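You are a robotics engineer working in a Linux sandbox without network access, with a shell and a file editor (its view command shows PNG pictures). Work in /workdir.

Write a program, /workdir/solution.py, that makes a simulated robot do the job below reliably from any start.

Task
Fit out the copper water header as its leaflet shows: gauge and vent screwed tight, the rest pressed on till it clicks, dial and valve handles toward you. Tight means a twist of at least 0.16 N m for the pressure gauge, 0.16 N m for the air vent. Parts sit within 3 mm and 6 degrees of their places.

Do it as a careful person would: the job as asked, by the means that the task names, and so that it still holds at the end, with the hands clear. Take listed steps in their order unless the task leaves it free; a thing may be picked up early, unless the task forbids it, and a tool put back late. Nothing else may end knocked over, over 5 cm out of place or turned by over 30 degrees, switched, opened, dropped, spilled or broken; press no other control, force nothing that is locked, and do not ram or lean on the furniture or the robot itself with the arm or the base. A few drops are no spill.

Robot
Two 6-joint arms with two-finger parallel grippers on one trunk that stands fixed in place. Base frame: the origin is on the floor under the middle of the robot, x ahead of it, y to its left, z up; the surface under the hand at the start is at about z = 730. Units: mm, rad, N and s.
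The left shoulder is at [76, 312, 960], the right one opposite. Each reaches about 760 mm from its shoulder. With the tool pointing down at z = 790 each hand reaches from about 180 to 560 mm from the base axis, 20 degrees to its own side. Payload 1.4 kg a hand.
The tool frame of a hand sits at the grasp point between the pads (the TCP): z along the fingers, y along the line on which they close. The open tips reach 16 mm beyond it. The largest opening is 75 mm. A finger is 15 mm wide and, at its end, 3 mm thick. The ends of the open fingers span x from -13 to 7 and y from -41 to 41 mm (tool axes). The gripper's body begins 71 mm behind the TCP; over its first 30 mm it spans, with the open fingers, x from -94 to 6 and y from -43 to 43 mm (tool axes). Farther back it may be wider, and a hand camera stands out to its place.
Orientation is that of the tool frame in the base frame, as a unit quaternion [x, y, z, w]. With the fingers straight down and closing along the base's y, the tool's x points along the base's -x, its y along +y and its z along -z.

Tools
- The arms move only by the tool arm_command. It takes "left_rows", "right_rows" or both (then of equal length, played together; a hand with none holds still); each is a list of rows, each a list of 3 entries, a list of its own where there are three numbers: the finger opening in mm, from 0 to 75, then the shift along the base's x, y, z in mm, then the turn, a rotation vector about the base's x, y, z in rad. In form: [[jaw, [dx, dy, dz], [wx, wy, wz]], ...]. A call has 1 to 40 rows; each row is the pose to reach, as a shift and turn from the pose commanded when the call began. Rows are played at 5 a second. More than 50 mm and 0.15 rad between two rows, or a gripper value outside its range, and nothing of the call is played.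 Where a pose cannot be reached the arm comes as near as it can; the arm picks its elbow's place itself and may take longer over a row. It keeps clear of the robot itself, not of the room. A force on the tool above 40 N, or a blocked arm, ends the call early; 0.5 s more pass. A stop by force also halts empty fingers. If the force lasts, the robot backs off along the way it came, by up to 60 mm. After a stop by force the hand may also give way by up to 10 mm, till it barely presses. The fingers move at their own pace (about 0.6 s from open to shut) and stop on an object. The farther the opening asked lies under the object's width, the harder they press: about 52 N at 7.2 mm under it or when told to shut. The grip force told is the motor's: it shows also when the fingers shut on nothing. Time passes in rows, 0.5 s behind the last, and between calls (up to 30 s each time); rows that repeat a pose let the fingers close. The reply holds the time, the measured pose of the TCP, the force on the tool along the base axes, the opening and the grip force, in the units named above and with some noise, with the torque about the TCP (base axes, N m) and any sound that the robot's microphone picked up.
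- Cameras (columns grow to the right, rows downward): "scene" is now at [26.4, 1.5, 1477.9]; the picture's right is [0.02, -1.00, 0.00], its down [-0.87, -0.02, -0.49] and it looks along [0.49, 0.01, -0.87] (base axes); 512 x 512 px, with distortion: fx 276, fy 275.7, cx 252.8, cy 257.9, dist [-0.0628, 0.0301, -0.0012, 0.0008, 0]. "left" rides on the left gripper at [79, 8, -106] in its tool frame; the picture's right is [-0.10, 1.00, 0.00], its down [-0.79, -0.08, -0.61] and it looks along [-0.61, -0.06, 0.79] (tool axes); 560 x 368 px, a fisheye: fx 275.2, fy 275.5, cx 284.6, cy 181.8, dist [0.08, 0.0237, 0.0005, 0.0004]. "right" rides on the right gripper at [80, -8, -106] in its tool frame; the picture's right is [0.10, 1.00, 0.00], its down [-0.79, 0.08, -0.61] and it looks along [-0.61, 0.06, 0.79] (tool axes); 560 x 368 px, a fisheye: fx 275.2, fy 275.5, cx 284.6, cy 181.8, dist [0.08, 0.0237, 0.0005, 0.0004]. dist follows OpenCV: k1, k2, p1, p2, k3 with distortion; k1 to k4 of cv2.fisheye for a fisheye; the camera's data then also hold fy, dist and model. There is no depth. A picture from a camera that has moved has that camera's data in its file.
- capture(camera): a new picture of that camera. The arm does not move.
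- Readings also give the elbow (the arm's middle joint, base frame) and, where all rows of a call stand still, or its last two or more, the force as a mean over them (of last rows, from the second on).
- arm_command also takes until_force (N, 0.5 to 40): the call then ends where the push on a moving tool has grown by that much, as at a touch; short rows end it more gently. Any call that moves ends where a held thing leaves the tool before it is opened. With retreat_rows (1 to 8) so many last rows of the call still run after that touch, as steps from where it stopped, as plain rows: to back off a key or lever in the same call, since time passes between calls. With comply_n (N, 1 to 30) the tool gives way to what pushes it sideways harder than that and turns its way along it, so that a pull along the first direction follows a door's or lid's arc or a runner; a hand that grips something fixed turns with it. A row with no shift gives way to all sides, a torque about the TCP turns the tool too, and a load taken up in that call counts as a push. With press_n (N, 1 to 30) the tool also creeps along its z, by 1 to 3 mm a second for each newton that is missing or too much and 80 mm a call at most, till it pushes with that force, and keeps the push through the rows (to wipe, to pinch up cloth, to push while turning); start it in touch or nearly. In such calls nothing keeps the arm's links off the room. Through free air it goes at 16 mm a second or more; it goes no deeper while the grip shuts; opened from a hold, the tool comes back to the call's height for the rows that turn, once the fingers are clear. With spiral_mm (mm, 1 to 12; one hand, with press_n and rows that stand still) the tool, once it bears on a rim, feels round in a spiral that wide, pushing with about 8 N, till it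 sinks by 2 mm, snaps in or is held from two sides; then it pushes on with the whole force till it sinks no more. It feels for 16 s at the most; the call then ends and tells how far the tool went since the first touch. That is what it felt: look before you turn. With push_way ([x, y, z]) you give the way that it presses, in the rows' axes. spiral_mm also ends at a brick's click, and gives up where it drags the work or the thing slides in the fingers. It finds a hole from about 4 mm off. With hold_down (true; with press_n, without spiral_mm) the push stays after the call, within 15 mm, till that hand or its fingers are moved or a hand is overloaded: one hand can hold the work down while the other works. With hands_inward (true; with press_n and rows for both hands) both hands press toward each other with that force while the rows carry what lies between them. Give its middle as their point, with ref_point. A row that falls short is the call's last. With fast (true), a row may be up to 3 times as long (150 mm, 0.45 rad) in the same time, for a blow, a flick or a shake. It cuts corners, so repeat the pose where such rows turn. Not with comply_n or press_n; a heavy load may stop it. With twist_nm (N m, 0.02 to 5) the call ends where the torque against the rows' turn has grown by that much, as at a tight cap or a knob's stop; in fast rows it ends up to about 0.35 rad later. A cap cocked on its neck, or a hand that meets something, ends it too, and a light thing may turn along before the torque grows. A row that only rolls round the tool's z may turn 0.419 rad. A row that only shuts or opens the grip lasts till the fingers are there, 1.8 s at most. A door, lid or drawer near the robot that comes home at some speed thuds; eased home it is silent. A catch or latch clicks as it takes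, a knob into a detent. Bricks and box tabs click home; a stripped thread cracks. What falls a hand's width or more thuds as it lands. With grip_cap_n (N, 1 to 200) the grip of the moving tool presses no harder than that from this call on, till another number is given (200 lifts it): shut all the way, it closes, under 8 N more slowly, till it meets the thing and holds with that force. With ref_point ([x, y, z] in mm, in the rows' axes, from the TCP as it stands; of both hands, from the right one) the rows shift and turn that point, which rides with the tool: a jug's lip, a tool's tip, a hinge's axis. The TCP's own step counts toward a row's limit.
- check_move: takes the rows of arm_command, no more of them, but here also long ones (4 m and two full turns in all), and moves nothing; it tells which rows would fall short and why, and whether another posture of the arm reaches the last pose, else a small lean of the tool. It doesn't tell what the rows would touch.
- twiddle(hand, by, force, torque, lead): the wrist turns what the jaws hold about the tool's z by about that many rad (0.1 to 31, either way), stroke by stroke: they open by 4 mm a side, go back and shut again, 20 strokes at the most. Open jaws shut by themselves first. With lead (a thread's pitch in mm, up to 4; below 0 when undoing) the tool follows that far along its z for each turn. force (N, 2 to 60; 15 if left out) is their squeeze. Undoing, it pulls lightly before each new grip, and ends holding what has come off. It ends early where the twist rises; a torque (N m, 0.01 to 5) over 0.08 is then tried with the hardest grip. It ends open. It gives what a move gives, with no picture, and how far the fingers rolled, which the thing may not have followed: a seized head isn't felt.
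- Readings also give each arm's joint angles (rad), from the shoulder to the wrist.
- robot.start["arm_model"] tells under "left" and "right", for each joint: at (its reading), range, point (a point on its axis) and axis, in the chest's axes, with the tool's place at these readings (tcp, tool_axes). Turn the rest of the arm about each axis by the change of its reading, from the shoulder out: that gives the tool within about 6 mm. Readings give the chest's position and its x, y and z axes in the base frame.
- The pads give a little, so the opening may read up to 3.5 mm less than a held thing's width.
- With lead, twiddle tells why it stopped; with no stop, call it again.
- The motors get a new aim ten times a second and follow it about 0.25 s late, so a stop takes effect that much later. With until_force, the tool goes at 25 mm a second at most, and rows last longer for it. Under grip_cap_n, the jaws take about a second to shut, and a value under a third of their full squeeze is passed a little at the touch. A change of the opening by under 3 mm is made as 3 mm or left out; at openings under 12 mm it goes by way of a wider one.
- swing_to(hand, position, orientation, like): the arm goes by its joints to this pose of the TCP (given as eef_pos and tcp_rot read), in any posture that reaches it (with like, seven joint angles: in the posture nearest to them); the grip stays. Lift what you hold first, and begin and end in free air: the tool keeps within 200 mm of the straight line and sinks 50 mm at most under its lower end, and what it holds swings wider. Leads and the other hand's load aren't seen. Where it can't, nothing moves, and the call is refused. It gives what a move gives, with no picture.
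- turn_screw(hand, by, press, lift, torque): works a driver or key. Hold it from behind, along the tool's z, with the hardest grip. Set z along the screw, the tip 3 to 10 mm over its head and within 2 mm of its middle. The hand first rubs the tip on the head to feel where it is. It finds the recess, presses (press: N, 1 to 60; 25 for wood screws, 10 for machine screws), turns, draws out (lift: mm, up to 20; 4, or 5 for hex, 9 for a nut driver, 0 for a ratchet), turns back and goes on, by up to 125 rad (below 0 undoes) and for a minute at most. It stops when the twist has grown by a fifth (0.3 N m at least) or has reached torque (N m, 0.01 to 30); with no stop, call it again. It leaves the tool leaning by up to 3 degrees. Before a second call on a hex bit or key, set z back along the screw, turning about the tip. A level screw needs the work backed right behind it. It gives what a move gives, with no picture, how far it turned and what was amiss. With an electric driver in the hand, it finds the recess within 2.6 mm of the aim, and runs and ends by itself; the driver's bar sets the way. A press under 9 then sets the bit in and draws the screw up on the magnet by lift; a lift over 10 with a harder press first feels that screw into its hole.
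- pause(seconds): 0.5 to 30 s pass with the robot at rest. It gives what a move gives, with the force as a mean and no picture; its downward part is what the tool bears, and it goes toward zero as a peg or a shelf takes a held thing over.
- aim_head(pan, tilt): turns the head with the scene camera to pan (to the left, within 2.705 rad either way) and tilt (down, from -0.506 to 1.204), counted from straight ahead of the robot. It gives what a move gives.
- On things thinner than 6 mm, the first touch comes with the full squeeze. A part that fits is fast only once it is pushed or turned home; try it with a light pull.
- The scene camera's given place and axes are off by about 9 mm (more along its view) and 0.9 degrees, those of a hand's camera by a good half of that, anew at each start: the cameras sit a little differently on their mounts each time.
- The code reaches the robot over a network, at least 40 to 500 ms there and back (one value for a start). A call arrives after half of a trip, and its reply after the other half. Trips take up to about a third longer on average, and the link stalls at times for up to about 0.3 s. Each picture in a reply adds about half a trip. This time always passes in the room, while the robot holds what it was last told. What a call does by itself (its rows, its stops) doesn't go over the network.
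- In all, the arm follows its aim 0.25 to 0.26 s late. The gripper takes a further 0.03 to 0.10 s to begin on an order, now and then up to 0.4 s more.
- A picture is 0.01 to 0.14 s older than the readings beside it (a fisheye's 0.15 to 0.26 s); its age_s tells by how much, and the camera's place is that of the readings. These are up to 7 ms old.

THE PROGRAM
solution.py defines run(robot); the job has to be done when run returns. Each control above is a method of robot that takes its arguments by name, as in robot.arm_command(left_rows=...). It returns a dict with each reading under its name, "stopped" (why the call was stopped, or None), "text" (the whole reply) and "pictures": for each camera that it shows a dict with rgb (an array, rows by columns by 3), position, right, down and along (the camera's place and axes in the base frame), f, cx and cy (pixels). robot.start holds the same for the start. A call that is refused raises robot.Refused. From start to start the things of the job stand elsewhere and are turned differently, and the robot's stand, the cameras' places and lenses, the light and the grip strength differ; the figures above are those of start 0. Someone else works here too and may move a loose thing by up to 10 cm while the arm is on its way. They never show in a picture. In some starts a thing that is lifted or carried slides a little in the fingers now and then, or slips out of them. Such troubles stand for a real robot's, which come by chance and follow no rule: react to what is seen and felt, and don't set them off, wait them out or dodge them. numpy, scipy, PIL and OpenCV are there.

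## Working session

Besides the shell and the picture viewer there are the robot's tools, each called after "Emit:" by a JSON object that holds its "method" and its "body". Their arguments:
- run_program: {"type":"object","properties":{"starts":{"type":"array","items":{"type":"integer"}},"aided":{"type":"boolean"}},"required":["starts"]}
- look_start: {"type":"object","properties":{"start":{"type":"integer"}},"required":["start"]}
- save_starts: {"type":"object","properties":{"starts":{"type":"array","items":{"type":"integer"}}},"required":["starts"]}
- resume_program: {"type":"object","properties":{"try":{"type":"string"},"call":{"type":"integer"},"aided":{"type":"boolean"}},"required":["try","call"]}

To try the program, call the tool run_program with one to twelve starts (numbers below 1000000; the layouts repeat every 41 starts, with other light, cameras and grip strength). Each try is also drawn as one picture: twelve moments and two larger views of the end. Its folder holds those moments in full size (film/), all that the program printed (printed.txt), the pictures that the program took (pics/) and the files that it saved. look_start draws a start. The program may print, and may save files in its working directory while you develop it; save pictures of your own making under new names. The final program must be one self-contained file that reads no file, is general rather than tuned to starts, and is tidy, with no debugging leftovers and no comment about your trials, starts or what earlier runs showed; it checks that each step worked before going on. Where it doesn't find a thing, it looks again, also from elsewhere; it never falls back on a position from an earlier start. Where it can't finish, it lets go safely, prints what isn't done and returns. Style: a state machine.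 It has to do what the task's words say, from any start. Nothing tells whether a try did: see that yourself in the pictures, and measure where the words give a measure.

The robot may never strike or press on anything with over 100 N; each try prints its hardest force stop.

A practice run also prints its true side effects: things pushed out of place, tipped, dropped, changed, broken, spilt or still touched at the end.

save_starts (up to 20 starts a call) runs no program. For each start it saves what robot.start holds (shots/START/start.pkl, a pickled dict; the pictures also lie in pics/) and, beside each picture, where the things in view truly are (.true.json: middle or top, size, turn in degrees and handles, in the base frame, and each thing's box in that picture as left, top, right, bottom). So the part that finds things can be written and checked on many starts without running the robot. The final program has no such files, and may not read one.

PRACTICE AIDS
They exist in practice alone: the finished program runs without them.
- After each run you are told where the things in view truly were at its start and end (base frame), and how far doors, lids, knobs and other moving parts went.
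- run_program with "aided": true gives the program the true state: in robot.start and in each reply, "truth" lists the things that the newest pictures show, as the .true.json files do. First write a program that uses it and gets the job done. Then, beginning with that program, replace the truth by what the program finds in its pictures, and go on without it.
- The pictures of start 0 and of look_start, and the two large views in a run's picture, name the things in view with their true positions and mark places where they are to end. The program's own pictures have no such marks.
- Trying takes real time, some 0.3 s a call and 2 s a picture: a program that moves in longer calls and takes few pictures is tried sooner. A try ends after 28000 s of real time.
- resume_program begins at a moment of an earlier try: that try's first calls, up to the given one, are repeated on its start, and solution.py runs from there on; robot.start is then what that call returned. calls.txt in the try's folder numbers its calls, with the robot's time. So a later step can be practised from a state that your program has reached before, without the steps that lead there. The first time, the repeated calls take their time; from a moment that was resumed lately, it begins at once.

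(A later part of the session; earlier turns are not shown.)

```bash
cd /workdir && cat src/j_workplace.py
```

```text
# --------------------------------------------------------------------------
# The workplace: what is known of it, and the looks that keep this up to date.
# --------------------------------------------------------------------------

VALVES = {"orange": (ORANGE, -75), "white": (WHITE, -25), "blue": (BLUE, 75), "red": (RED, 125)}
RACK_HOLES = pose([[x, 285, 6] for x in (-95, -45, 5, 55)])
FIRM = spread_of(0.01, 1e-4)


class Part(Thing):
    """A part of the kit: the materials that give it away, its step on the leaflet and its place on the header.

    It has no pose while it isn't known where it is.  It is seated once it stands on its place, fast once it has
    clicked or is tight, and fitted once it also faces the right way."""

    def __init__(self, name, shape, keys, step, y, z, base=None):
        super().__init__(shape, None)
        self.name, self.kind, self.keys, self.step, self.base = name, kind_of(name.split()[-1]), keys, step, base
        self.place, self.last = pose([0, y, z]) @ spin(EZ, np.pi), None
        self.seated = self.fast = self.fitted = False
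        self.efforts = self.searches = self.goes = 0  # Goes are those at making it fast, since it was seated.
        self.turned, self.collar, self.shunned = 0.0, 0.0, []

    @property
    def captive(self):
        return self.fast or self.turned > 0

    def lay(self, T, spread):
        """Takes this pose; if it is near one of the part's rests, the part is taken to lie just so on the bench."""
        if self.kind.name == "pipe" and T[2, 2] < -0.5:
            T = T @ self.kind.reversal
        middle = apply(T, self.kind.middle)
        for rest in self.kind.rests:
            up = rest[2, :3]
            if self.kind.round:
                up = np.append(unit(T[2, :2]) * np.hypot(*up[:2]), up[2])
            rise = BENCH_Z + apply(rest, self.kind.middle)[2] - middle[2]
            if angle_between(up, T[2, :3]) < 5 * DEG and abs(rise) < 2.5:
                T = nudge(rise * EZ, np.cross(T[:3, :3] @ up, EZ), middle) @ T
                spread = np.linalg.inv(np.linalg.inv(spread) + np.diag(np.array([0, 0, 2, 60, 60, 0]) ** 2))
        self.pose, self.spread = T, spread

    def lose(self):
        self.last = self.last if self.pose is None else self.centre
        self.pose, self.seated, self.fitted, self.collar = None, False, False, 0.0

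    def unseat(self):
        self.seated, self.fast, self.turned, self.goes = False, False, 0.0, 0

    def motion(self, start, end):
        """The motion from one of its poses to another; a round part's spin about its axis is left out."""
        if not self.kind.round:
            return end @ inv(start)
        middle = apply(start, self.kind.middle)
        swing = unit(np.cross(start[:3, 2], end[:3, 2])) * angle_between(start[:3, 2], end[:3, 2])
        return nudge(apply(end, self.kind.middle) - middle, swing, middle)

    def miss(self, T, goal):
        """The [shift of its lower end, turn] that brings the part from T to a goal."""
        return difference(self.motion(T, goal) @ T, T, T[:3, 3])


def kit():
    """The parts in the order of the leaflet's steps."""
    valves = [Part(c + " valve", valve_shape(key), [key], 3, y, 60) for c, (key, y) in VALVES.items()]
    pipes = [Part(c + " pipe", pipe_shape(key), [key], 4, y, 102, valve)
             for (c, (key, y)), valve in zip(VALVES.items(), valves)]
    return [Part("pressure gauge", gauge_shape(), [BLACK, DIAL], 1, 190, 55),
            Part("air vent", vent_shape(), [BRASS], 1, -190, 55),
            Part("outer stop cap", cap_shape(), [BRASS], 2, -125, 60),
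            Part("inner stop cap", cap_shape(), [BRASS], 2, 25, 60)] + valves + pipes


class Workplace:
    """The header is the anchor: once found it stays put, and the arms' errors take up the rest."""

    def __init__(self, robot):
        self.robot = robot
        self.hands = {side: Hand(robot, side) for side in SIGN}
        self.parts, self.fixed = kit(), [Thing(PLATE, np.eye(4))]
        self.header = self.leaflet = None
        self.hand = self.hands["left"]  # The one that moved last.

    def place(self, part):
        return self.header.pose @ part.place

    def twist(self, part):
        """How far a part has yet to turn about the upright to face as it should."""
        return 0.0 if part.kind.round else wrap(heading(self.place(part)[:3, 0]) - heading(part.pose[:3, 0]))

    def sway(self, part, height):
        """The level shift that brings a part's axis, at this height above its foot, over its place."""
        return (self.place(part)[:3, 3] - apply(part.pose, height * EZ)) * [1, 1, 0]

    def seat(self, part):
        """Notes whether a part stands on its place.

        A thread ends whole turns from where it began, so a dial has to face the right way from the start."""
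        x, y, z = part.pose[:3, 3] - self.place(part)[:3, 3]
        part.seated = np.hypot(x, y) < 6 and -5 < z < part.kind.entry - 2 and part.pose[2, 2] > np.cos(8 * DEG)
        if part.kind.threaded and not part.captive and abs(self.twist(part)) > 3.5 * DEG:
            part.seated = False
        if not part.seated:
            part.unseat()

    def scene(self, without=None):
        held = [hand.part for hand in self.hands.values()]
        return self.fixed + [p for p in self.parts if p.pose is not None and p is not without and p not in held]

    def room(self, without=None, more=()):
        if self.header is None:
            return Room(self.fixed)
        return Room([*self.scene(without)[1:], Thing(OTHER_KIT, self.header.pose), *more], self.header.pose)

    def take(self, side):
        """Parks the arms, all but the one on this side, and gives the hand to work with."""
        for hand in sorted(self.hands.values(), key=lambda h: h.q[0]):
            if hand.side != side and np.abs(hand.q - PARKED).max() > 0.1:
                self.hand = hand
                hand.travel(self.room(), PARKED)
        self.hand = self.hands.get(side, self.hand)
        return self.hand

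    def spots(self, room, count=5):
        """Free places on the bench before the header that the arms reach well."""
        x, y = grid(np.arange(-165, -70, 15), np.arange(-260, 241, 20))
        points = apply(self.header.pose, np.stack([x, y, 0 * x + 15], 1))
        free = room.gaps(points, 45.0)
        strain = np.stack([np.abs(np.linalg.norm((points - shoulder(s))[:, :2], axis=1) - 400) for s in SIGN], 1)
        costs = strain.min(1) + 0.4 * strain.max(1) - 4 * free + 1.5 * np.maximum(-120 - x, 0)
        costs, spots = np.where(free > 0, costs, np.inf), []
        while len(spots) < count and np.isfinite(costs.min()):
            spots.append(points[costs.argmin()] - 15 * EZ)
            costs[np.linalg.norm(points - points[costs.argmin()], axis=1) < 75] = np.inf
        return np.reshape(spots, (-1, 3))

    # ---- the fixed things

    def head_view(self, pan, tilt=0.95):
        self.robot.aim_head(pan=float(pan), tilt=tilt)
        picture = self.robot.capture(camera="scene")["pictures"]["scene"]
        return View(picture, stated_pose(picture), spread_of(6, 0.6 * DEG))

    def spot_header(self, view):
        """The header as a head picture shows it, or None."""
        copper = (view.shares[..., COPPER] > 128).astype(np.uint8)
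        count, blobs = cv2.connectedComponents(cv2.dilate(copper, np.ones((7, 7))))
        sizes = np.bincount(blobs[copper > 0], minlength=count)
        for blob in [b for b in np.argsort(-sizes)[:3] if sizes[b] > 150]:
            points = view.on_level(np.argwhere((blobs == blob) & (copper > 0))[:, ::-1], BENCH_Z + 45)[:, :2]
            middle = points.mean(0)
            across = np.linalg.eigh(np.cov(points.T))[1][:, 0]
            T = pose([*middle, BENCH_Z]) @ spin(EZ, heading(across * np.sign(across @ middle)))
            T = search(lambda poses, k: view.match(HEADER, poses, 7, 8 / (k + 1)), T, T[:3, 3],
                       spread_of([10, 30, 0.01], [1e-4, 1e-4, 2 * DEG], T))[0]
            header = Thing(HEADER, T, spread_of([20, 20, 0.01], [1e-4, 1e-4, 3 * DEG]))
            refine([view], [header], [header, view], (3, 2, 2))
            share, area = view.agreement([header], header)
            if share > 0.6 and area > 9000:
                return header
        return None

    def anchor(self, header, view):
        """Settles the header and its surroundings; the leaflet stands somewhere behind it."""
        header.spread = FIRM
        x, y, yaw = grid(np.arange(100, 300, 15), np.arange(-280, 260, 15), np.arange(-20, 21, 5) * DEG)
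        poses = header.pose @ pose(np.stack([x, y, 0 * x], 1)) @ spin(EZ, yaw)
        self.header, self.leaflet = header, Thing(LEAFLET, poses[view.match(LEAFLET, poses, 24, 10).argmax()])
        self.fixed += [header, Thing(TIMBER, header.pose), self.leaflet]
        self.fit_leaflet([view], (8, 5, 3, 2))

    def fit_leaflet(self, views, reaches):
        self.leaflet.spread = spread_of([12, 12, 0.01], [1e-4, 1e-4, 4 * DEG])
        refine(views, self.scene(), [self.leaflet], reaches)
        self.leaflet.spread = None

    # ---- looks with a hand's camera

    def look(self, hand, target=None, strained=False):
        """Takes a picture and corrects the arm, the held part and the loose parts in sight by it.

        A strained arm bends, so nothing is learnt about it then."""
        view, scene = hand.view(), self.scene()
        view.spread = view.spread + strained * spread_of(3, 0.8 * DEG)
        sighted = [p for p in scene if p in self.parts and view.lens.inside(view.pixels(p.centre), -30)]
        sighted.sort(key=lambda p: (p is not target, np.linalg.norm(p.centre - view.eye)))
        loose = [p for p in sighted if not p.fitted][:4]
        expected = [thing.pose for thing in [view] + loose]

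        def score(poses, k):
            return sum(view.match(t.shape, expected[0] @ inv(poses) @ t.pose, 8, 9 / (k + 1))
                       for t in [self.header, *sighted])

        for wide in (np.trace(view.spread[3:, 3:]) > (1.2 * DEG) ** 2, True):
            for thing, T in zip([view] + loose, expected):
                thing.pose = T
            if wide:
                view.expect([])
                view.pose = search(score, view.pose, view.centre, 1.5 * view.spread + spread_of(2, DEG), 200, 7, 8)[0]
            spreads = refine([view], scene, [view] + loose, (7, 4, 3, 2, 2), expected)
            sure, length = np.array([support(view, scene, t) for t in [self.header] + sighted[:1]]).T
            view.sure = sure @ length / (length.sum() + 1)
            if wide or view.sure > 0.55:
                break
        if view.sure < 0.3:
            for thing, T in zip([view] + loose, expected):
                thing.pose = T
        else:
            for part, spread in zip(loose, spreads[1:]):
                part.spread = spread + spread_of(0.5, 0.5 * DEG)
            if not strained:
                hand.arm.learn(hand.q, view.pose @ inv(hand.mount), spreads[0])
        if hand.part:
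            self.fit_load(hand, view, scene)
        part = hand.part or target
        if part and part.kind.name in ("valve", "cap") and not part.captive:
            self.tell_ends(part, hand, view)
        if view.sure > 0.4 or target:
            self.confirm([p for p in sighted if p is target or not p.seated], view, target)
        return view

    def fit_load(self, hand, view, scene):
        """Finds how the held part sits in the fingers; it may have slid along the pads or swung between them."""
        part, tool, view.riders = hand.part, view.pose @ inv(hand.mount), view.riders[:1]
        lever = np.eye(6)
        lever[:3, 3:] = np.cross(apply(tool @ inv(hand.taken), part.shape.centre) - tool[:3, 3], np.eye(3))

        def fit(start, expected, slide, swing):
            own = spread_of(0.01, [1e-4, 1e-4, 3 * DEG], expected)
            load = Thing(part.shape, start, lever @ spread_of([slide, 0.4, slide], [DEG, swing, DEG], tool) @ lever.T + own)
            refine([view], scene + [load], [load], (4, 3, 2, 2), [expected])
            return support(view, scene + [load], load)[0], load.pose

        def cover(poses, k):
            """Counts pixels, not the part's area: else a pose farther off would always fit as well."""
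            far = np.linalg.norm(apply(poses, part.shape.centre) - view.eye, axis=1)
            return view.match(part.shape, poses, 3.5, 4 / (k + 1)) * (140 / far) ** 2

        sure, T = fit(tool @ inv(hand.grasp), tool @ inv(hand.taken), 0.8, 1.5 * DEG)
        if sure < 0.6:
            view.expect(scene)
            wide = spread_of([5, 0.5, 5], [2 * DEG, 12 * DEG, 2 * DEG], tool) + spread_of(0.01, [1e-4, 1e-4, 8 * DEG], T)
            slid = search(cover, T, tool[:3, 3], wide, pull=3)[0]
            surer, slid = fit(slid, slid, 3, 6 * DEG)
            if surer > max(sure + 0.2, 0.55) and cover(np.array([T, slid]), 4).argmax():
                sure, T, hand.taken = surer, slid, inv(slid) @ tool
        part.pose, hand.grasp, hand.sure = T, inv(T) @ tool, sure

    def tell_ends(self, part, hand, view):
        """Adds up the area that speaks for the part's black collar being at its foot; if not, its pose is reversed."""
        scene, reversal = self.scene(part), part.kind.reversal
        own, other = (np.prod(view.agreement(scene + [t], t)) for t in (part, Thing(part.shape, part.pose @ reversal)))
        part.collar = min(part.collar + (own - other) * (abs(own - other) > 25), 150)
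        if part.collar < -40:
            part.pose, part.collar = part.pose @ reversal, -part.collar
            part.unseat()
            if hand.part:
                hand.grasp, hand.taken = reversal @ hand.grasp, reversal @ hand.taken

    def confirm(self, parts, view, target):
        """Parts that the picture doesn't show where they were are looked for nearby."""
        scene, gone = self.scene(), []
        for part in parts:
            share, area = view.agreement(scene, part)
            if part is target and not (part.captive or part.goes):
                gone += [part] * bool(area > 250 and share + support(view, scene, part)[0] < 1.05)
            elif area > 400 and share < 0.25 and np.linalg.norm(part.centre - view.eye) < 400:
                gone.append(part)
        for part in gone:
            part.lose()
        for part in gone:
            self.find(part, [view], part.last, 130)

    def vantage(self, hand, room, target, distance, used, frontal):
        """The cost and the posture of the best look at a point, from above or from the front; used eyes are shunned."""
        arm, ahead = hand.arm, heading(target - shoulder(hand.side))
        azimuth, tilt, roll, aim, far = grid(ahead + np.arange(-3, 4) * 0.35, np.arange(-30, 41, 10) * DEG,
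                                             [-1.2, -0.6, 0, 0.6, 1.2], np.array([16, 28]) * DEG, [0.85, 1, 1.25])
        T = tool_axes(azimuth, tilt, roll)
        ray = (T[:, :3, :3] @ np.stack([-np.sin(aim), 0 * aim, np.cos(aim)], 1)[..., None])[..., 0]
        eye = target - ray * (far * distance)[:, None]
        T[:, :3, 3] = eye - T[:, :3, :3] @ hand.mount[:3, 3]
        q, ok = arm.solve(T)
        cost = (2 + 6 * frontal) * angle_between(ray, frontal * self.header.pose[:3, 0] - EZ) ** 2
        cost += 3 * np.abs(far - 1) + 0.5 * np.abs(roll) + 0.02 / np.abs(ok)
        cost += 0.3 * np.abs(azimuth - ahead) + 0.3 * np.abs(q - hand.q).max(1)
        cost += sum(3 * np.exp(-(angle_between(eye - target, e - target) / 0.4) ** 2) for e in used)
        k = np.flatnonzero((ok > 0.05) & (T[:, 2, 3] > BENCH_Z + 100))
        k = k[np.argsort(cost[k])[:300]]
        k = k[room.clearance(arm, q[k], OPEN) > 22] if len(k) else k
        for i in k[:30]:
            if cast(self.fixed, eye[i], ray[i:i + 1])[0][0] > far[i] * distance - 30:
                return cost[i], q[i]
        return np.inf, None

    def look_at(self, target, used=(), sides=tuple(SIGN), distance=290.0, frontal=False):
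        """The views, one or none, of a point by whichever hand can look at it best."""
        room = self.room()
        options = {side: self.vantage(self.hands[side], room, target, distance, used, frontal) for side in sides}
        side = min(sides, key=lambda s: options[s][0] + frontal * (s != self.hand.side))
        if options[side][1] is None:
            return []
        hand = self.take(side)
        hand.travel(room, options[side][1], OPEN)
        return [self.look(hand)]

    def sweep(self, used=()):
        """Views of the whole bench round the header."""
        views = []
        for side, sign in SIGN.items():
            for x, y in ((0, 60), (-140, 90), (-140, 270), (90, 270), (110, 90)):
                views += self.look_at(apply(self.header.pose, [x, sign * y, 15]), used, (side,) if x == 0 else tuple(SIGN))
        return views

    # ---- finding loose parts

    def homes(self, part):
        """Poses in which a part is held upright: on its place, if it was last seen there, and in the pipes' rack."""
        place, homes = self.place(part), []
        if part.last is not None and np.linalg.norm(part.last - apply(place, part.shape.centre)) < 30:
            rise, twist = grid(np.linspace(0, part.kind.entry / 2, 3), circle(1 if part.kind.round else 12))
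            homes.append(pose(np.outer(rise, EZ)) @ place @ spin(EZ, twist))
        return homes + [self.header.pose @ RACK_HOLES] * (part.kind.name == "pipe")

    def at_home(self, part, feet):
        """Whether the part would be on its place or in the rack with its foot at these points."""
        homes = np.vstack([self.place(part)[None], *self.homes(part)])[:, :3, 3]
        return np.linalg.norm(feet[..., None, :] - homes, axis=-1).min(-1) < 6

    def clues(self, part, views, near, radius):
        """The part's homes, and a few points near which the pictures show its materials."""
        x, y = np.arange(BENCH_LOW[0] - 12, 270, 6.0), np.arange(BENCH_LOW[1] - 12, 380, 6.0)
        found = []
        for height, trust in ((15, 1.0), (45, 0.8), (70, 0.6)):
            points = apply(self.header.pose, np.stack(grid(x, y, [height]), 1))
            total, weight = np.zeros(len(points)), 1.0
            for view in views:
                local = apply(inv(view.pose), points)
                votes = [view.votes(local, key, 7) for key in part.keys]
                _, seen, far = votes[0]
                closeness = np.minimum(300 / far, 1.5) * seen
                total, weight = total + closeness * sum(np.maximum(v[0] + 0.3, 0) for v in votes), weight + closeness
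            total = total / weight * (near is None or np.linalg.norm((points - near)[:, :2], axis=1) < radius)
            peaks = total == cv2.dilate(total.reshape(len(x), len(y)), np.ones((7, 7))).ravel()
            found += [(total[i] * trust, points[i]) for i in np.flatnonzero(peaks & (total > 0.05))]
        clues = []
        for _, point in sorted(found, key=lambda f: -f[0]):
            if all(np.linalg.norm((point - c)[:2]) > 30 for c in clues):
                clues.append(point)
        return [apply(poses, part.kind.middle).mean(0) for poses in self.homes(part)] + clues[:5]

    def guesses(self, part, clue, odd):
        """Groups of poses to try near a clue: the part's usual rests, or any odd way of lying."""
        shape, kind = part.shape, part.kind
        if odd:
            groups = np.split(pose(R=Rotation.random(480, 1).as_matrix()), 4)
        else:
            groups = [half for rest in kind.rests for half in np.array_split(kind.turned(rest, 20), 2) if len(half)]
        shifts = pose(np.stack(grid(*[np.arange(-2, 3) * (11 if odd else 9)] * 2, [0]), 1) + [*clue[:2], BENCH_Z])
        for i, T in enumerate(groups):
            lowest = apply(T, shape.surface(5)[0])[..., 2].min(1)
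            rise = -lowest if i < 3 else np.maximum(14 - lowest, clue[2] - BENCH_Z - apply(T, shape.centre)[:, 2])
            T = pose(-apply(T, shape.centre) * [1, 1, 0] + np.outer(rise * odd, EZ)) @ T
            yield (shifts[:, None] @ T).reshape(-1, 4, 4)
        for poses in self.homes(part):
            if not odd and np.linalg.norm(apply(poses, kind.middle) - clue, axis=1).min() < 60:
                yield poses

    def polish(self, part, views, room, T, spread):
        """The part fitted to the pictures from a first guess, and its score."""
        shape, scene = part.shape, self.scene(part)
        points = shape.surface(7)[0]

        def score(poses, k):
            p = apply(poses, points)
            gap = np.minimum(room.gaps(p, 0.0), p[..., 2] - BENCH_Z).min(1)
            gap = gap * ~self.at_home(part, poses[:, :3, 3])
            votes = sum(v.match(shape, poses, 5 if k < 3 else 3.5, 4 / (k + 1)) for v in views)
            return votes / len(views) - 25 * np.maximum(np.abs(gap - 0.5) - 2, 0)

        thing = Thing(shape, search(score, T, apply(T, shape.centre), spread, 70, 5, 2)[0], spread)
        thing.spread = refine(views, scene + [thing], [thing], (3, 2, 2))[0] + spread_of(1, 1.5 * DEG)
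        return score(thing.pose[None], 6)[0], thing

    def find(self, part, views, near=None, radius=170.0):
        """Looks for a lost part in some pictures, anywhere or near a point, and tells whether it is there."""
        scene, room, options = self.scene(), self.room(), []
        flat, loose = spread_of([4, 4, 0.4], np.array([1, 1, 8]) * DEG), spread_of(4, 12 * DEG)
        for view in views:
            view.expect(scene)
        for clue in self.clues(part, views, near, radius):
            seeing = [v for v in views if v.votes(apply(inv(v.pose), clue[None]), 0, 7)[1][0]
                      and v.lens.inside(v.pixels(clue), 15) and lookup(v.shares, v.pixels(clue), ROBOT) < 0.5]
            seeing = sorted(seeing, key=lambda v: np.linalg.norm(v.eye - clue))[:3]

            def best_of(groups, count):
                scores = [sum(v.match(part.shape, poses, 8, 4) for v in seeing) for poses in groups]
                ranked = sorted(zip(scores, groups), key=lambda pair: -pair[0].max())
                return [poses[s.argmax()] for s, poses in ranked[:count] if s.max() > 0]

            def quality(thing):
                edges = np.array([support(v, scene + [thing], thing) for v in seeing])
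                faces = np.array([v.agreement(scene + [thing], thing) for v in seeing])
                return min(edges.prod(1).sum() / (edges[:, 1].sum() + 10), faces.prod(1).sum() / (faces[:, 1].sum() + 50))

            starts = best_of(list(self.guesses(part, clue, False)), 4) if seeing else []
            if not starts:
                continue
            value, thing = max((self.polish(part, seeing, room, T, flat) for T in starts), key=lambda fit: fit[0])
            starts = [thing.pose]
            if quality(thing) < 0.8:
                starts += best_of(list(self.guesses(part, clue, True)), 3)
            fits = [self.polish(part, seeing, room, T, loose) for T in starts]
            value, thing = max(fits + [(1.04 * value, thing)], key=lambda fit: fit[0])
            options.append((quality(thing) + 0.15 * self.at_home(part, thing.pose[:3, 3]), thing))
            if options[-1][0] > 0.75:
                break
        for view in views:
            view.expect(None)
        best, thing = max(options, key=lambda option: option[0], default=(0, None))
        if best > 0.5:
            part.lay(thing.pose, thing.spread)
            self.seat(part)
        return part.pose is not None
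```

```bash
cd /workdir && cat src/f_fitting.py src/i_hands.py
```

```text
# --------------------------------------------------------------------------
# Fitting shapes to pictures
# --------------------------------------------------------------------------

def lookup(maps, pixels, channels):
    """Bilinear values, from 0 to 1, of 8-bit maps (rows, columns, channels) at pixels."""
    h, w = maps.shape[:2]
    u, v = np.clip(pixels[..., 0], 0, w - 1.001), np.clip(pixels[..., 1], 0, h - 1.001)
    i, j = v.astype(int), u.astype(int)
    a, b = v - i, u - j
    return ((1 - a) * ((1 - b) * maps[i, j, channels] + b * maps[i, j + 1, channels])
            + a * ((1 - b) * maps[i + 1, j, channels] + b * maps[i + 1, j + 1, channels])) / 255


class View:
    """A picture: each pixel's share of each material, and the pose of the camera that took it.

    Riders are things that move with the camera, posed in its frame; it turns about its pivot when refined."""

    ACROSS = np.array([-2.5, -1.5, -0.4, 0.4, 1.5, 2.5])

    def __init__(self, picture, T, spread=None, pivot=(0, 0, 0)):
        self.lens, self.shares = Lens(picture), material_shares(picture["rgb"])
        self.pose, self.spread, self.pivot, self.riders = T, spread, pivot, []
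        self.expect(None)

    @property
    def eye(self):
        return self.pose[:3, 3]

    @property
    def centre(self):
        return apply(self.pose, self.pivot)

    def pixels(self, points):
        return self.lens.pixels((points - self.eye) @ self.pose[:3, :3])

    def rays(self, pixels):
        return self.lens.rays(pixels) @ self.pose[:3, :3].T

    def on_level(self, pixels, z):
        rays = self.rays(pixels)
        return self.eye + rays * ((z - self.eye[2]) / np.minimum(rays[..., 2:], -1e-3))

    def cast(self, scene, rays):
        return cast(list(scene) + [Thing(r.shape, self.pose @ r.pose) for r in self.riders], self.eye, rays)

    def expect(self, scene):
        """From now on, what this scene (or nothing) hides or explains gets no vote."""
        self._votes, self._bar = {}, (255 - self.shares[..., ROBOT]) // 5 * 2
        self._depth = np.full(self._bar.shape, 1e4, np.float16)
        if scene is not None:
            depth, material = (a.repeat(2, 0).repeat(2, 1) for a in self.render(scene, 2)[1:3])
            (h, w), kit = self._bar.shape, np.where(material > ROBOT, material, ROBOT)[..., None]
            known = np.take_along_axis(self.shares, kit[:h, :w], 2)[..., 0] * (material[:h, :w] > ROBOT)
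            self._bar, self._depth = np.maximum(self._bar, known), np.minimum(depth[:h, :w] + 8, self._depth)

    def votes(self, points, materials, blur):
        """How much the picture speaks for (+) or against (-) these materials at points in the camera's frame."""
        far = np.sqrt(np.einsum("...i,...i->...", points, points))
        blur = int(np.clip(np.rint(2 * np.log2(blur * self.lens.focal[0] / far.ravel()[::7].mean())), -2, 7))
        if blur not in self._votes:
            votes = cv2.GaussianBlur(self.shares.astype(np.int16) - self._bar[..., None], (0, 0), 2 ** (blur / 2))
            self._votes[blur] = (votes >> 1).astype(np.int8)
        pixels = self.lens.pixels(points)
        u, v = (np.clip(pixels[..., i] + 0.5, 0, self.lens.size[i] - 1).astype(int) for i in (0, 1))
        seen = (np.abs(u - pixels[..., 0]) + np.abs(v - pixels[..., 1]) < 1.5) & (far < self._depth[v, u])
        return self._votes[blur][v, u, materials] * (seen / np.float32(127)), seen, far

    def match(self, shape, poses, step, blur):
        """For many poses of a shape, the votes summed over the area (mm2) that it would show."""
        points, normals, materials = shape.surface(step)
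        sums = []
        for T in np.array_split(inv(self.pose) @ poses, len(poses) * len(points) // 60000 + 1):
            R = np.swapaxes(T[:, :3, :3], 1, 2).astype(np.float32)
            p, n = points.astype(np.float32) @ R + T[:, None, :3, 3].astype(np.float32), normals.astype(np.float32) @ R
            votes, _, far = self.votes(p, materials, blur)
            sums.append((votes * np.maximum(-np.einsum("ijk,ijk->ij", p, n), 0) / far).sum(1))
        return np.concatenate(sums) * step ** 2

    def render(self, scene, stride=1, window=None):
        """Pixels, and the depth, material and index of what the scene shows there."""
        low, high = window if window is not None else ((0, 0), self.lens.size)
        pixels = np.stack(np.meshgrid(np.arange(low[0], high[0], stride), np.arange(low[1], high[1], stride)), -1)
        seen = self.cast(scene, self.rays(pixels.reshape(-1, 2)))
        return (pixels, *(a.reshape(pixels.shape[:2]) for a in seen))

    def agreement(self, scene, thing):
        """The share of a thing's visible pixels that show its material, and the area (mm2) that they cover."""
        px = self.pixels(apply(thing.pose, thing.shape.surface(6)[0]))
        low, high = np.maximum(px.min(0) - 4, 0).astype(int), np.minimum(px.max(0) + 5, self.lens.size).astype(int)
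        if (high <= low).any():
            return 0.0, 0.0
        stride = 1 + int((high - low).max() / 100)
        pixels, depth, material, index = self.render(scene, stride, (low, high))
        own = index == scene.index(thing)
        shares = self.shares[pixels[own][:, 1], pixels[own][:, 0]] / 255
        free = 1 - shares[:, ROBOT]
        area = (free * (depth[own] * stride / self.lens.focal[0]) ** 2).sum()
        return shares[np.arange(len(shares)), material[own]].sum() / (free.sum() + 1e-6), area

    def contour(self, scene, things):
        """Where the things' materials should change: points, owners, pixels, normals and the materials across."""
        points, tangents, owners = [], [], []
        for i, thing in enumerate(things):
            eye = apply(inv(thing.pose), self.eye)
            pixel = np.linalg.norm(thing.shape.centres - eye, axis=1).mean() / self.lens.focal[0]
            p, t = thing.shape.outline(eye, (2 + thing.shape.radius / 150) * pixel)
            points.append(apply(thing.pose, p))
            tangents.append(t @ thing.pose[:3, :3].T)
            owners.append(np.full(len(p), i))
        points, tangents, owners = map(np.concatenate, (points, tangents, owners))
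        k = np.flatnonzero(self.lens.inside(self.pixels(points), 4))
        k = k[self.cast(scene, unit(points[k] - self.eye))[0] > np.linalg.norm(points[k] - self.eye, axis=1) - 1.5]
        pixels = self.pixels(points[k])
        normals = unit(self.pixels(points[k] + 0.2 * tangents[k]) - pixels)[:, ::-1] * [1, -1]
        across = pixels[:, None] + normals[:, None] * self.ACROSS[:, None]
        labels = self.cast(scene, self.rays(across.reshape(-1, 2)))[1].reshape(len(k), len(self.ACROSS))
        keep = labels[:, 2] != labels[:, 3]
        return points[k[keep]], owners[k[keep]], pixels[keep], normals[keep], labels[keep]

    def edges(self, pixels, normals, labels, reach):
        """How far along their normals the picture has the contour points' edges, and how surely."""
        steps = np.arange(-reach - 2.5, reach + 3)
        line = pixels[:, None] + normals[:, None] * steps[:, None]
        own = np.where(labels[:, 2] >= 0, labels[:, 2], labels[:, 3])
        robot = lookup(self.shares, line, ROBOT) * (labels != ROBOT).all(1)[:, None]

        def share(label):
            material = np.where(label >= 0, label, own)[:, None]
            value = lookup(self.shares, line, material)
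            return np.where(label[:, None] >= 0, value + robot * (material == BLACK), np.clip(1 - robot - value, 0, 1))

        profile = [share(labels[:, k]) for k in range(6)]
        shifts = np.arange(-reach, reach + 1)
        both = [sum(profile[k][:, k:k + len(shifts)] for k in half) / 3 for half in ((0, 1, 2), (3, 4, 5))]
        score = both[0] * both[1] * self.lens.inside(line[:, 2:2 + len(shifts)], 2)
        best = np.argmax(score * np.exp(-0.5 * (shifts / (1.2 * reach)) ** 2), 1)
        rows = np.arange(len(pixels))
        near = rows[:, None], best[:, None] + np.arange(1, 5)
        before, after = profile[2][near], profile[3][near]
        thick = (labels[:, 1] == labels[:, 2]) & (labels[:, 3] == labels[:, 4])
        ramp = before / (before + after + 1e-6)
        offset = shifts[best] + np.where(thick, ramp.sum(1) - 2, ramp[:, 1:3].sum(1) - 1)
        return offset, np.clip(2 * score[rows, best] - 0.5, 0, 1) * np.where(thick, 1, 0.4)


def support(view, scene, thing):
    """The share of a thing's visible contour that lies on an edge of the picture, and that contour's length."""
    _, _, pixels, normals, labels = view.contour(scene, [thing])
    offset, sure = view.edges(pixels, normals, labels, 2)
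    clear = (labels[:, 1] == labels[:, 2]) & (labels[:, 3] == labels[:, 4]) & (labels != ROBOT).all(1)
    clear &= lookup(view.shares, pixels, ROBOT) < 0.2
    return (np.minimum(2 * sure, 1) * (np.abs(offset) < 1.5))[clear].sum() / (clear.sum() + 1), clear.sum()


def refine(views, scene, free, reaches=(5, 3, 2, 2), expected=None):
    """Moves the free things and views till the contours lie on the pictures' edges; gives their new spreads.

    Each is drawn toward its expected pose (the present one, if left out) as its spread says."""
    expected = expected or [f.pose for f in free]
    prior = block_diag(*(np.linalg.inv(f.spread) for f in free))
    for reach in reaches:
        rows, offsets, weights = [], [], []
        for view in views:
            things = [t for t in scene if t in free or (view in free and t.spread is not None)]
            points, owners, pixels, normals, labels = view.contour(scene, things)
            offset, sure = view.edges(pixels, normals, labels, reach)
            slope = np.stack([((view.pixels(points + 0.1 * e) - pixels) * normals).sum(1) / 0.1 for e in np.eye(3)], 1)
            J = np.zeros((len(points), len(free), 6))
            for i, f in enumerate(free):
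                if f is view or f in things:
                    sign = -1 if f is view else (owners == things.index(f))[:, None]
                    J[:, i] = sign * np.hstack([slope, np.cross(points - f.centre, slope)])
            rows.append(J.reshape(len(points), len(prior)))
            offsets.append(offset)
            weights.append(sure)
        J, r, w = map(np.concatenate, (rows, offsets, weights))
        off = np.concatenate([difference(f.pose, T, apply(T @ inv(f.pose), f.centre)) for f, T in zip(free, expected)])
        step = np.zeros(len(prior))
        for scale in (reach, reach / 2, max(reach / 4, 0.7), max(reach / 6, 0.5)):
            weighted = J.T * (0.5 * w / (1 + ((r - J @ step) / scale) ** 2) ** 2)
            information = weighted @ J + prior
            step = np.linalg.solve(information, weighted @ r - prior @ off)
        for f, move in zip(free, step.reshape(-1, 6)):
            f.pose = rigid(nudge(move[:3], move[3:], f.centre) @ f.pose)
    spread = np.linalg.inv(information)
    return [spread[i:i + 6, i:i + 6] for i in range(0, len(prior), 6)]


def search(score, T, centre, spread, count=160, rounds=5, pull=0.0):
    """Cross-entropy search round the pose T: the pose with the best score(poses, round), and that score."""
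    rng, root = np.random.default_rng(0), np.linalg.cholesky(spread)
    best = mean = np.zeros(6)
    shape = np.eye(6)
    for k in range(rounds):
        tries = np.vstack([best, mean, mean + rng.normal(size=(count, 6)) @ shape.T])
        moves = tries @ root.T
        poses = nudge(moves[:, :3], moves[:, 3:], centre) @ T
        values = score(poses, k) - pull * (tries ** 2).sum(1)
        elite = tries[np.argsort(-values)[:max(8, count // 10)]]
        best, mean = elite[0], elite.mean(0)
        shape = np.linalg.cholesky(0.7 * np.cov(elite.T) + 0.3 * shape @ shape.T)
    return poses[values.argmax()], values.max()
# --------------------------------------------------------------------------
# A hand: its moves, its grip and its camera.
# --------------------------------------------------------------------------

PARKED = np.array([-1.65, -0.1, 1.75, 1.3, np.pi / 2, 0.0])
NO_LOAD = np.empty((0, 4))
TOUCH, BUMP, PRESS_LIMIT = 7.0, 11.0, 33.0  # N upward on the tool
FLEX = 0.35  # mm that the reading sinks beyond the tool for each N


class Trouble(Exception):
    """A step didn't work out; the text tells how."""


class Hand:
    """Poses here are true ones, as far as the arm's geometry is known, unless they are called readings.

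    The aim is the reading at which the arm would be free of strain."""

    def __init__(self, robot, side):
        self.robot, self.side, self.arm = robot, side, Arm(side)
        self.q = self.part = self.grasp = self.taken = None
        self.clicked, self.sure = False, 0.0
        self.read(robot.start)
        self.aim, self.jaw = self.reading, min(self.width, OPEN)
        mount = inv(self.reading) @ stated_pose(robot.start["pictures"][side])
        self.fingers = Thing(finger_shape(self.width), inv(mount), spread_of(4.5, 0.4 * DEG))

    def read(self, reply):
        side, before = self.side, self.q
        axes = forward(side, np.delete(reply[side + "_joint angles"], 2))[:3, :3]
        self.reading = pose(reply[side + "_eef_pos"], axes)
        self.q = inverse(side, self.reading)[0]
        self.width = reply[side + "_grip_width"]
        self.force, self.moment = np.array(reply[side + "_force"]), np.array(reply[side + "_moment"])
        self.clicked |= any(sound in str(reply.get("heard")) for sound in ("snap", "click"))
        if before is not None:
            self.arm.moved(np.abs(self.q - before).max())

    @property
    def tool(self):
        return self.arm.tool(self.q)

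    @property
    def level(self):
        """The height that the tool would read if it bore no load."""
        return self.reading[2, 3] + FLEX * self.force[2]

    @property
    def mount(self):
        return inv(self.fingers.pose)

    @property
    def held(self):
        """The pose of the part in the fingers."""
        return self.tool @ inv(self.grasp)

    @property
    def load(self):
        return self.part.kind.load(self.grasp) if self.part else NO_LOAD

    # ---- rows

    def play(self, readings, **options):
        """Sends the aim through these readings; tells whether it got to the last one without a stop."""
        readings = np.vstack([line(a, b, 46, 0.14) for a, b in zip([self.aim, *readings], readings)])
        while len(readings):
            moves = difference(readings[:40], self.aim, self.aim[:3, 3])
            count = max(1, int(np.cumprod(np.linalg.norm(moves[:, 3:], axis=1) < 2.6).sum()))
            rows = [[float(self.jaw), m[:3].tolist(), m[3:].tolist()] for m in moves[:count]]
            reply = self.robot.arm_command(**{self.side + "_rows": rows}, **options)
            self.read(reply)
            self.aim, readings = readings[count - 1], readings[count:]
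            stopped = reply["stopped"] or any("out of reach" in key for key in reply)
            if stopped:
                strain = lag(self.side, self.q, self.reading[:3, 3], self.force, self.moment)
                self.aim = forward(self.side, self.q - strain)
            if self.part and self.jaw == 0 and self.width < 6:
                part, self.part = self.part, None
                part.pose = self.held
                part.lose()
                raise Trouble("the %s slipped out of the fingers" % part.name)
            if stopped:
                return False
        return True

    def run(self, readings):
        if not self.play(np.array(readings)):
            raise Trouble("the %s hand was stopped" % self.side)

    def readings_for(self, poses):
        q, room = self.arm.solve(poses)
        if room.min() < -0.01:
            raise Trouble("a pose is out of the %s arm's reach" % self.side)
        return forward(self.side, q)

    def grip(self, jaw):
        self.jaw = jaw
        self.play(np.array([self.aim] * 2))

    # ---- moves through free air

    def glide(self, goal, step=12.0):
        """Goes straight to a pose, so many mm a row."""
        self.aim = self.reading
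        self.run(self.readings_for(np.array([*line(self.tool, goal, step, step / 200), goal])))
        if abs(self.force[2]) > BUMP:
            raise Trouble("the %s hand met something" % self.side)

    def settle(self, goal, tolerance, step=12.0):
        """Glides on, against the joints' friction, till the readings put the tool at the goal."""
        for _ in range(5):
            self.glide(goal, step)
            miss = goal[:3, 3] - self.tool[:3, 3]
            if np.linalg.norm(miss * [1, 1, 0.7]) < tolerance:
                break

    def travel(self, room, goal, jaw=None):
        """Goes to a posture, or a pose, by a free way, and sets the opening on it."""
        q = goal if goal.ndim == 1 else inverse(self.side, self.readings_for(goal))[0]
        jaw = self.jaw if jaw is None else jaw
        opening = self.width if self.part else max(jaw, self.jaw)
        for margin in (18, 9, 4):
            corners = plan_path(self.arm, room, self.q, q, opening, self.load, margin)
            if corners:
                break
        else:
            raise Trouble("no free way was found for the %s arm" % self.side)
        legs = [between(self.side, a, b, 22 if self.part else 36) for a, b in zip([self.q] + corners, corners)]
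        self.jaw, self.aim = jaw, self.reading
        self.run(forward(self.side, np.vstack(legs + [q] * 2)))

    def way_out(self, room, start, jaw):
        """The best straight way, up to 45 mm long, on which the open fingers leave a pose or come to it."""
        back, front, steps = -start[:3, 2], start[:3, 0], np.array([7, 15, 28, 45])
        ways = unit(np.array([back + EZ, back, EZ, back + front, EZ + front / 2, EZ - front / 2]))
        q, ok = self.arm.solve(pose(ways[:, None] * steps[:, None]) @ start)
        gaps = np.minimum.accumulate(np.where(ok > 0.01, room.clearance(self.arm, q, jaw), -99), 1)[:, 2:]
        way, length = np.unravel_index(np.argmax(np.minimum(gaps, 3) + [0, 1.5]), gaps.shape)
        return ways[way] * steps[2 + length]

    def headroom(self, room):
        """How far the hand itself can sink."""
        q, ok = self.arm.solve(pose(np.outer(-np.arange(2, 300, 2), EZ)) @ self.tool)
        return 2 * np.cumprod((ok > 0) & (room.clearance(self.arm, q, self.width) > 1)).sum()

    # ---- moves in touch with something

    def push(self, move, centre=None):
        """Moves the aim by a [shift, turn], wherever the tool has got to."""
        centre = self.aim[:3, 3] if centre is None else centre + self.reading[:3, 3] - self.tool[:3, 3]
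        self.run([nudge(move[:3], move[3:], centre) @ self.aim] * 2)

    def relax(self):
        self.play(np.array([*line(self.aim, self.reading, 8, 0.05), self.reading]))

    def sink(self, depth, step=4.0, touch=np.inf):
        """Lowers the tool on its plumb line by a depth, or till it bears a force; tells whether it bears that."""
        start, count = self.tool, max(1, int(np.ceil(depth / step)))
        for _ in range(count):
            if self.force[2] > touch or self.clicked:
                return True
            drift = difference(start, self.tool, self.tool[:3, 3])
            self.push(np.array([*np.clip(0.8 * drift[:2], -1.2, 1.2), -depth / count, *(0.5 * drift[3:])]))
        return self.force[2] > touch or self.clicked

    def dither(self, radius):
        """Rubs the tool round in a widening spiral and comes back to its middle."""
        share = np.sqrt(np.arange(1, 25) / 24)
        shifts = radius * share[:, None] * (turn(np.outer(6 * np.pi * share, EZ)) @ EX)
        self.run([*(pose(shifts) @ self.aim), self.aim])

    def bear_down(self, plumb, point, force):
        """Pushes straight down at a point with this force, while the tool keeps to a reading's plumb line.

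        The wrist is far softer than the arm: a mere shift of the aim would push sideways too."""
        q = inverse(self.side, raised(plumb, self.level - FLEX * force - plumb[2, 3]))[0]
        strain = lag(self.side, q, point, force * EZ)
        aims = q - strain * np.array([[1, 1, 1, share, share, share] for share in np.linspace(1, 0, 9)])
        free = (np.minimum(aims - JOINT_LOW, JOINT_HIGH - aims).min(1) > 0.03) & (body_gap(self.side, aims, 30) > 8)
        aim = forward(self.side, aims[free.argmax() if free.any() else -1])
        return self.play(np.array([*line(self.aim, aim, 12, 0.06), aim]))

    def press(self, point, way):
        """Pushes down at a point, harder and harder, till something clicks or the tool has gone a way."""
        plumb, point = self.reading, point + self.reading[:3, 3] - self.tool[:3, 3]
        floor, force = self.level - way, 6.0
        for _ in range(18):
            force = min(max(self.force[2] + 2.5, force + 1.5), PRESS_LIMIT)
            if self.clicked or self.level < floor or not self.bear_down(plumb, point, force):
                break
        for force in (max(self.force[2] / 2, 4), 3, 0):
            self.bear_down(plumb, point, force)
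        return self.clicked

    def stroke(self, poses, torque=None):
        """Runs through the poses of a stroke; tells whether it ended before the torque had grown by so much."""
        readings = self.readings_for(poses)[[*range(len(poses)), -1]]
        if torque:
            return self.play(readings, twist_nm=torque)
        self.run(readings)
        return True

    # ---- the camera

    def view(self):
        """A new picture at the pose that the readings give it; open fingers tell how the camera sits."""
        view = View(self.robot.capture(camera=self.side)["pictures"][self.side], np.eye(4))
        fingers = self.fingers
        fingers.shape = finger_shape(round(self.width, 1))
        if not self.part and self.width > 55 and fingers.spread[0, 0] > 0.02:
            reaches = (24, 16, 10, 6, 3, 2, 2) if fingers.spread[0, 0] > 4 else (3, 2)
            fingers.spread = refine([view], [fingers], [fingers], reaches)[0] + spread_of(0.1, 0.03 * DEG)
        view.pose, view.spread, view.pivot = self.tool @ self.mount, self.arm.doubt(self.q), fingers.pose[:3, 3]
        view.riders = [Thing(fingers.shape, fingers.pose)]
        if self.part:
            view.riders.append(Thing(self.part.shape, fingers.pose @ inv(self.grasp)))
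        return view
```

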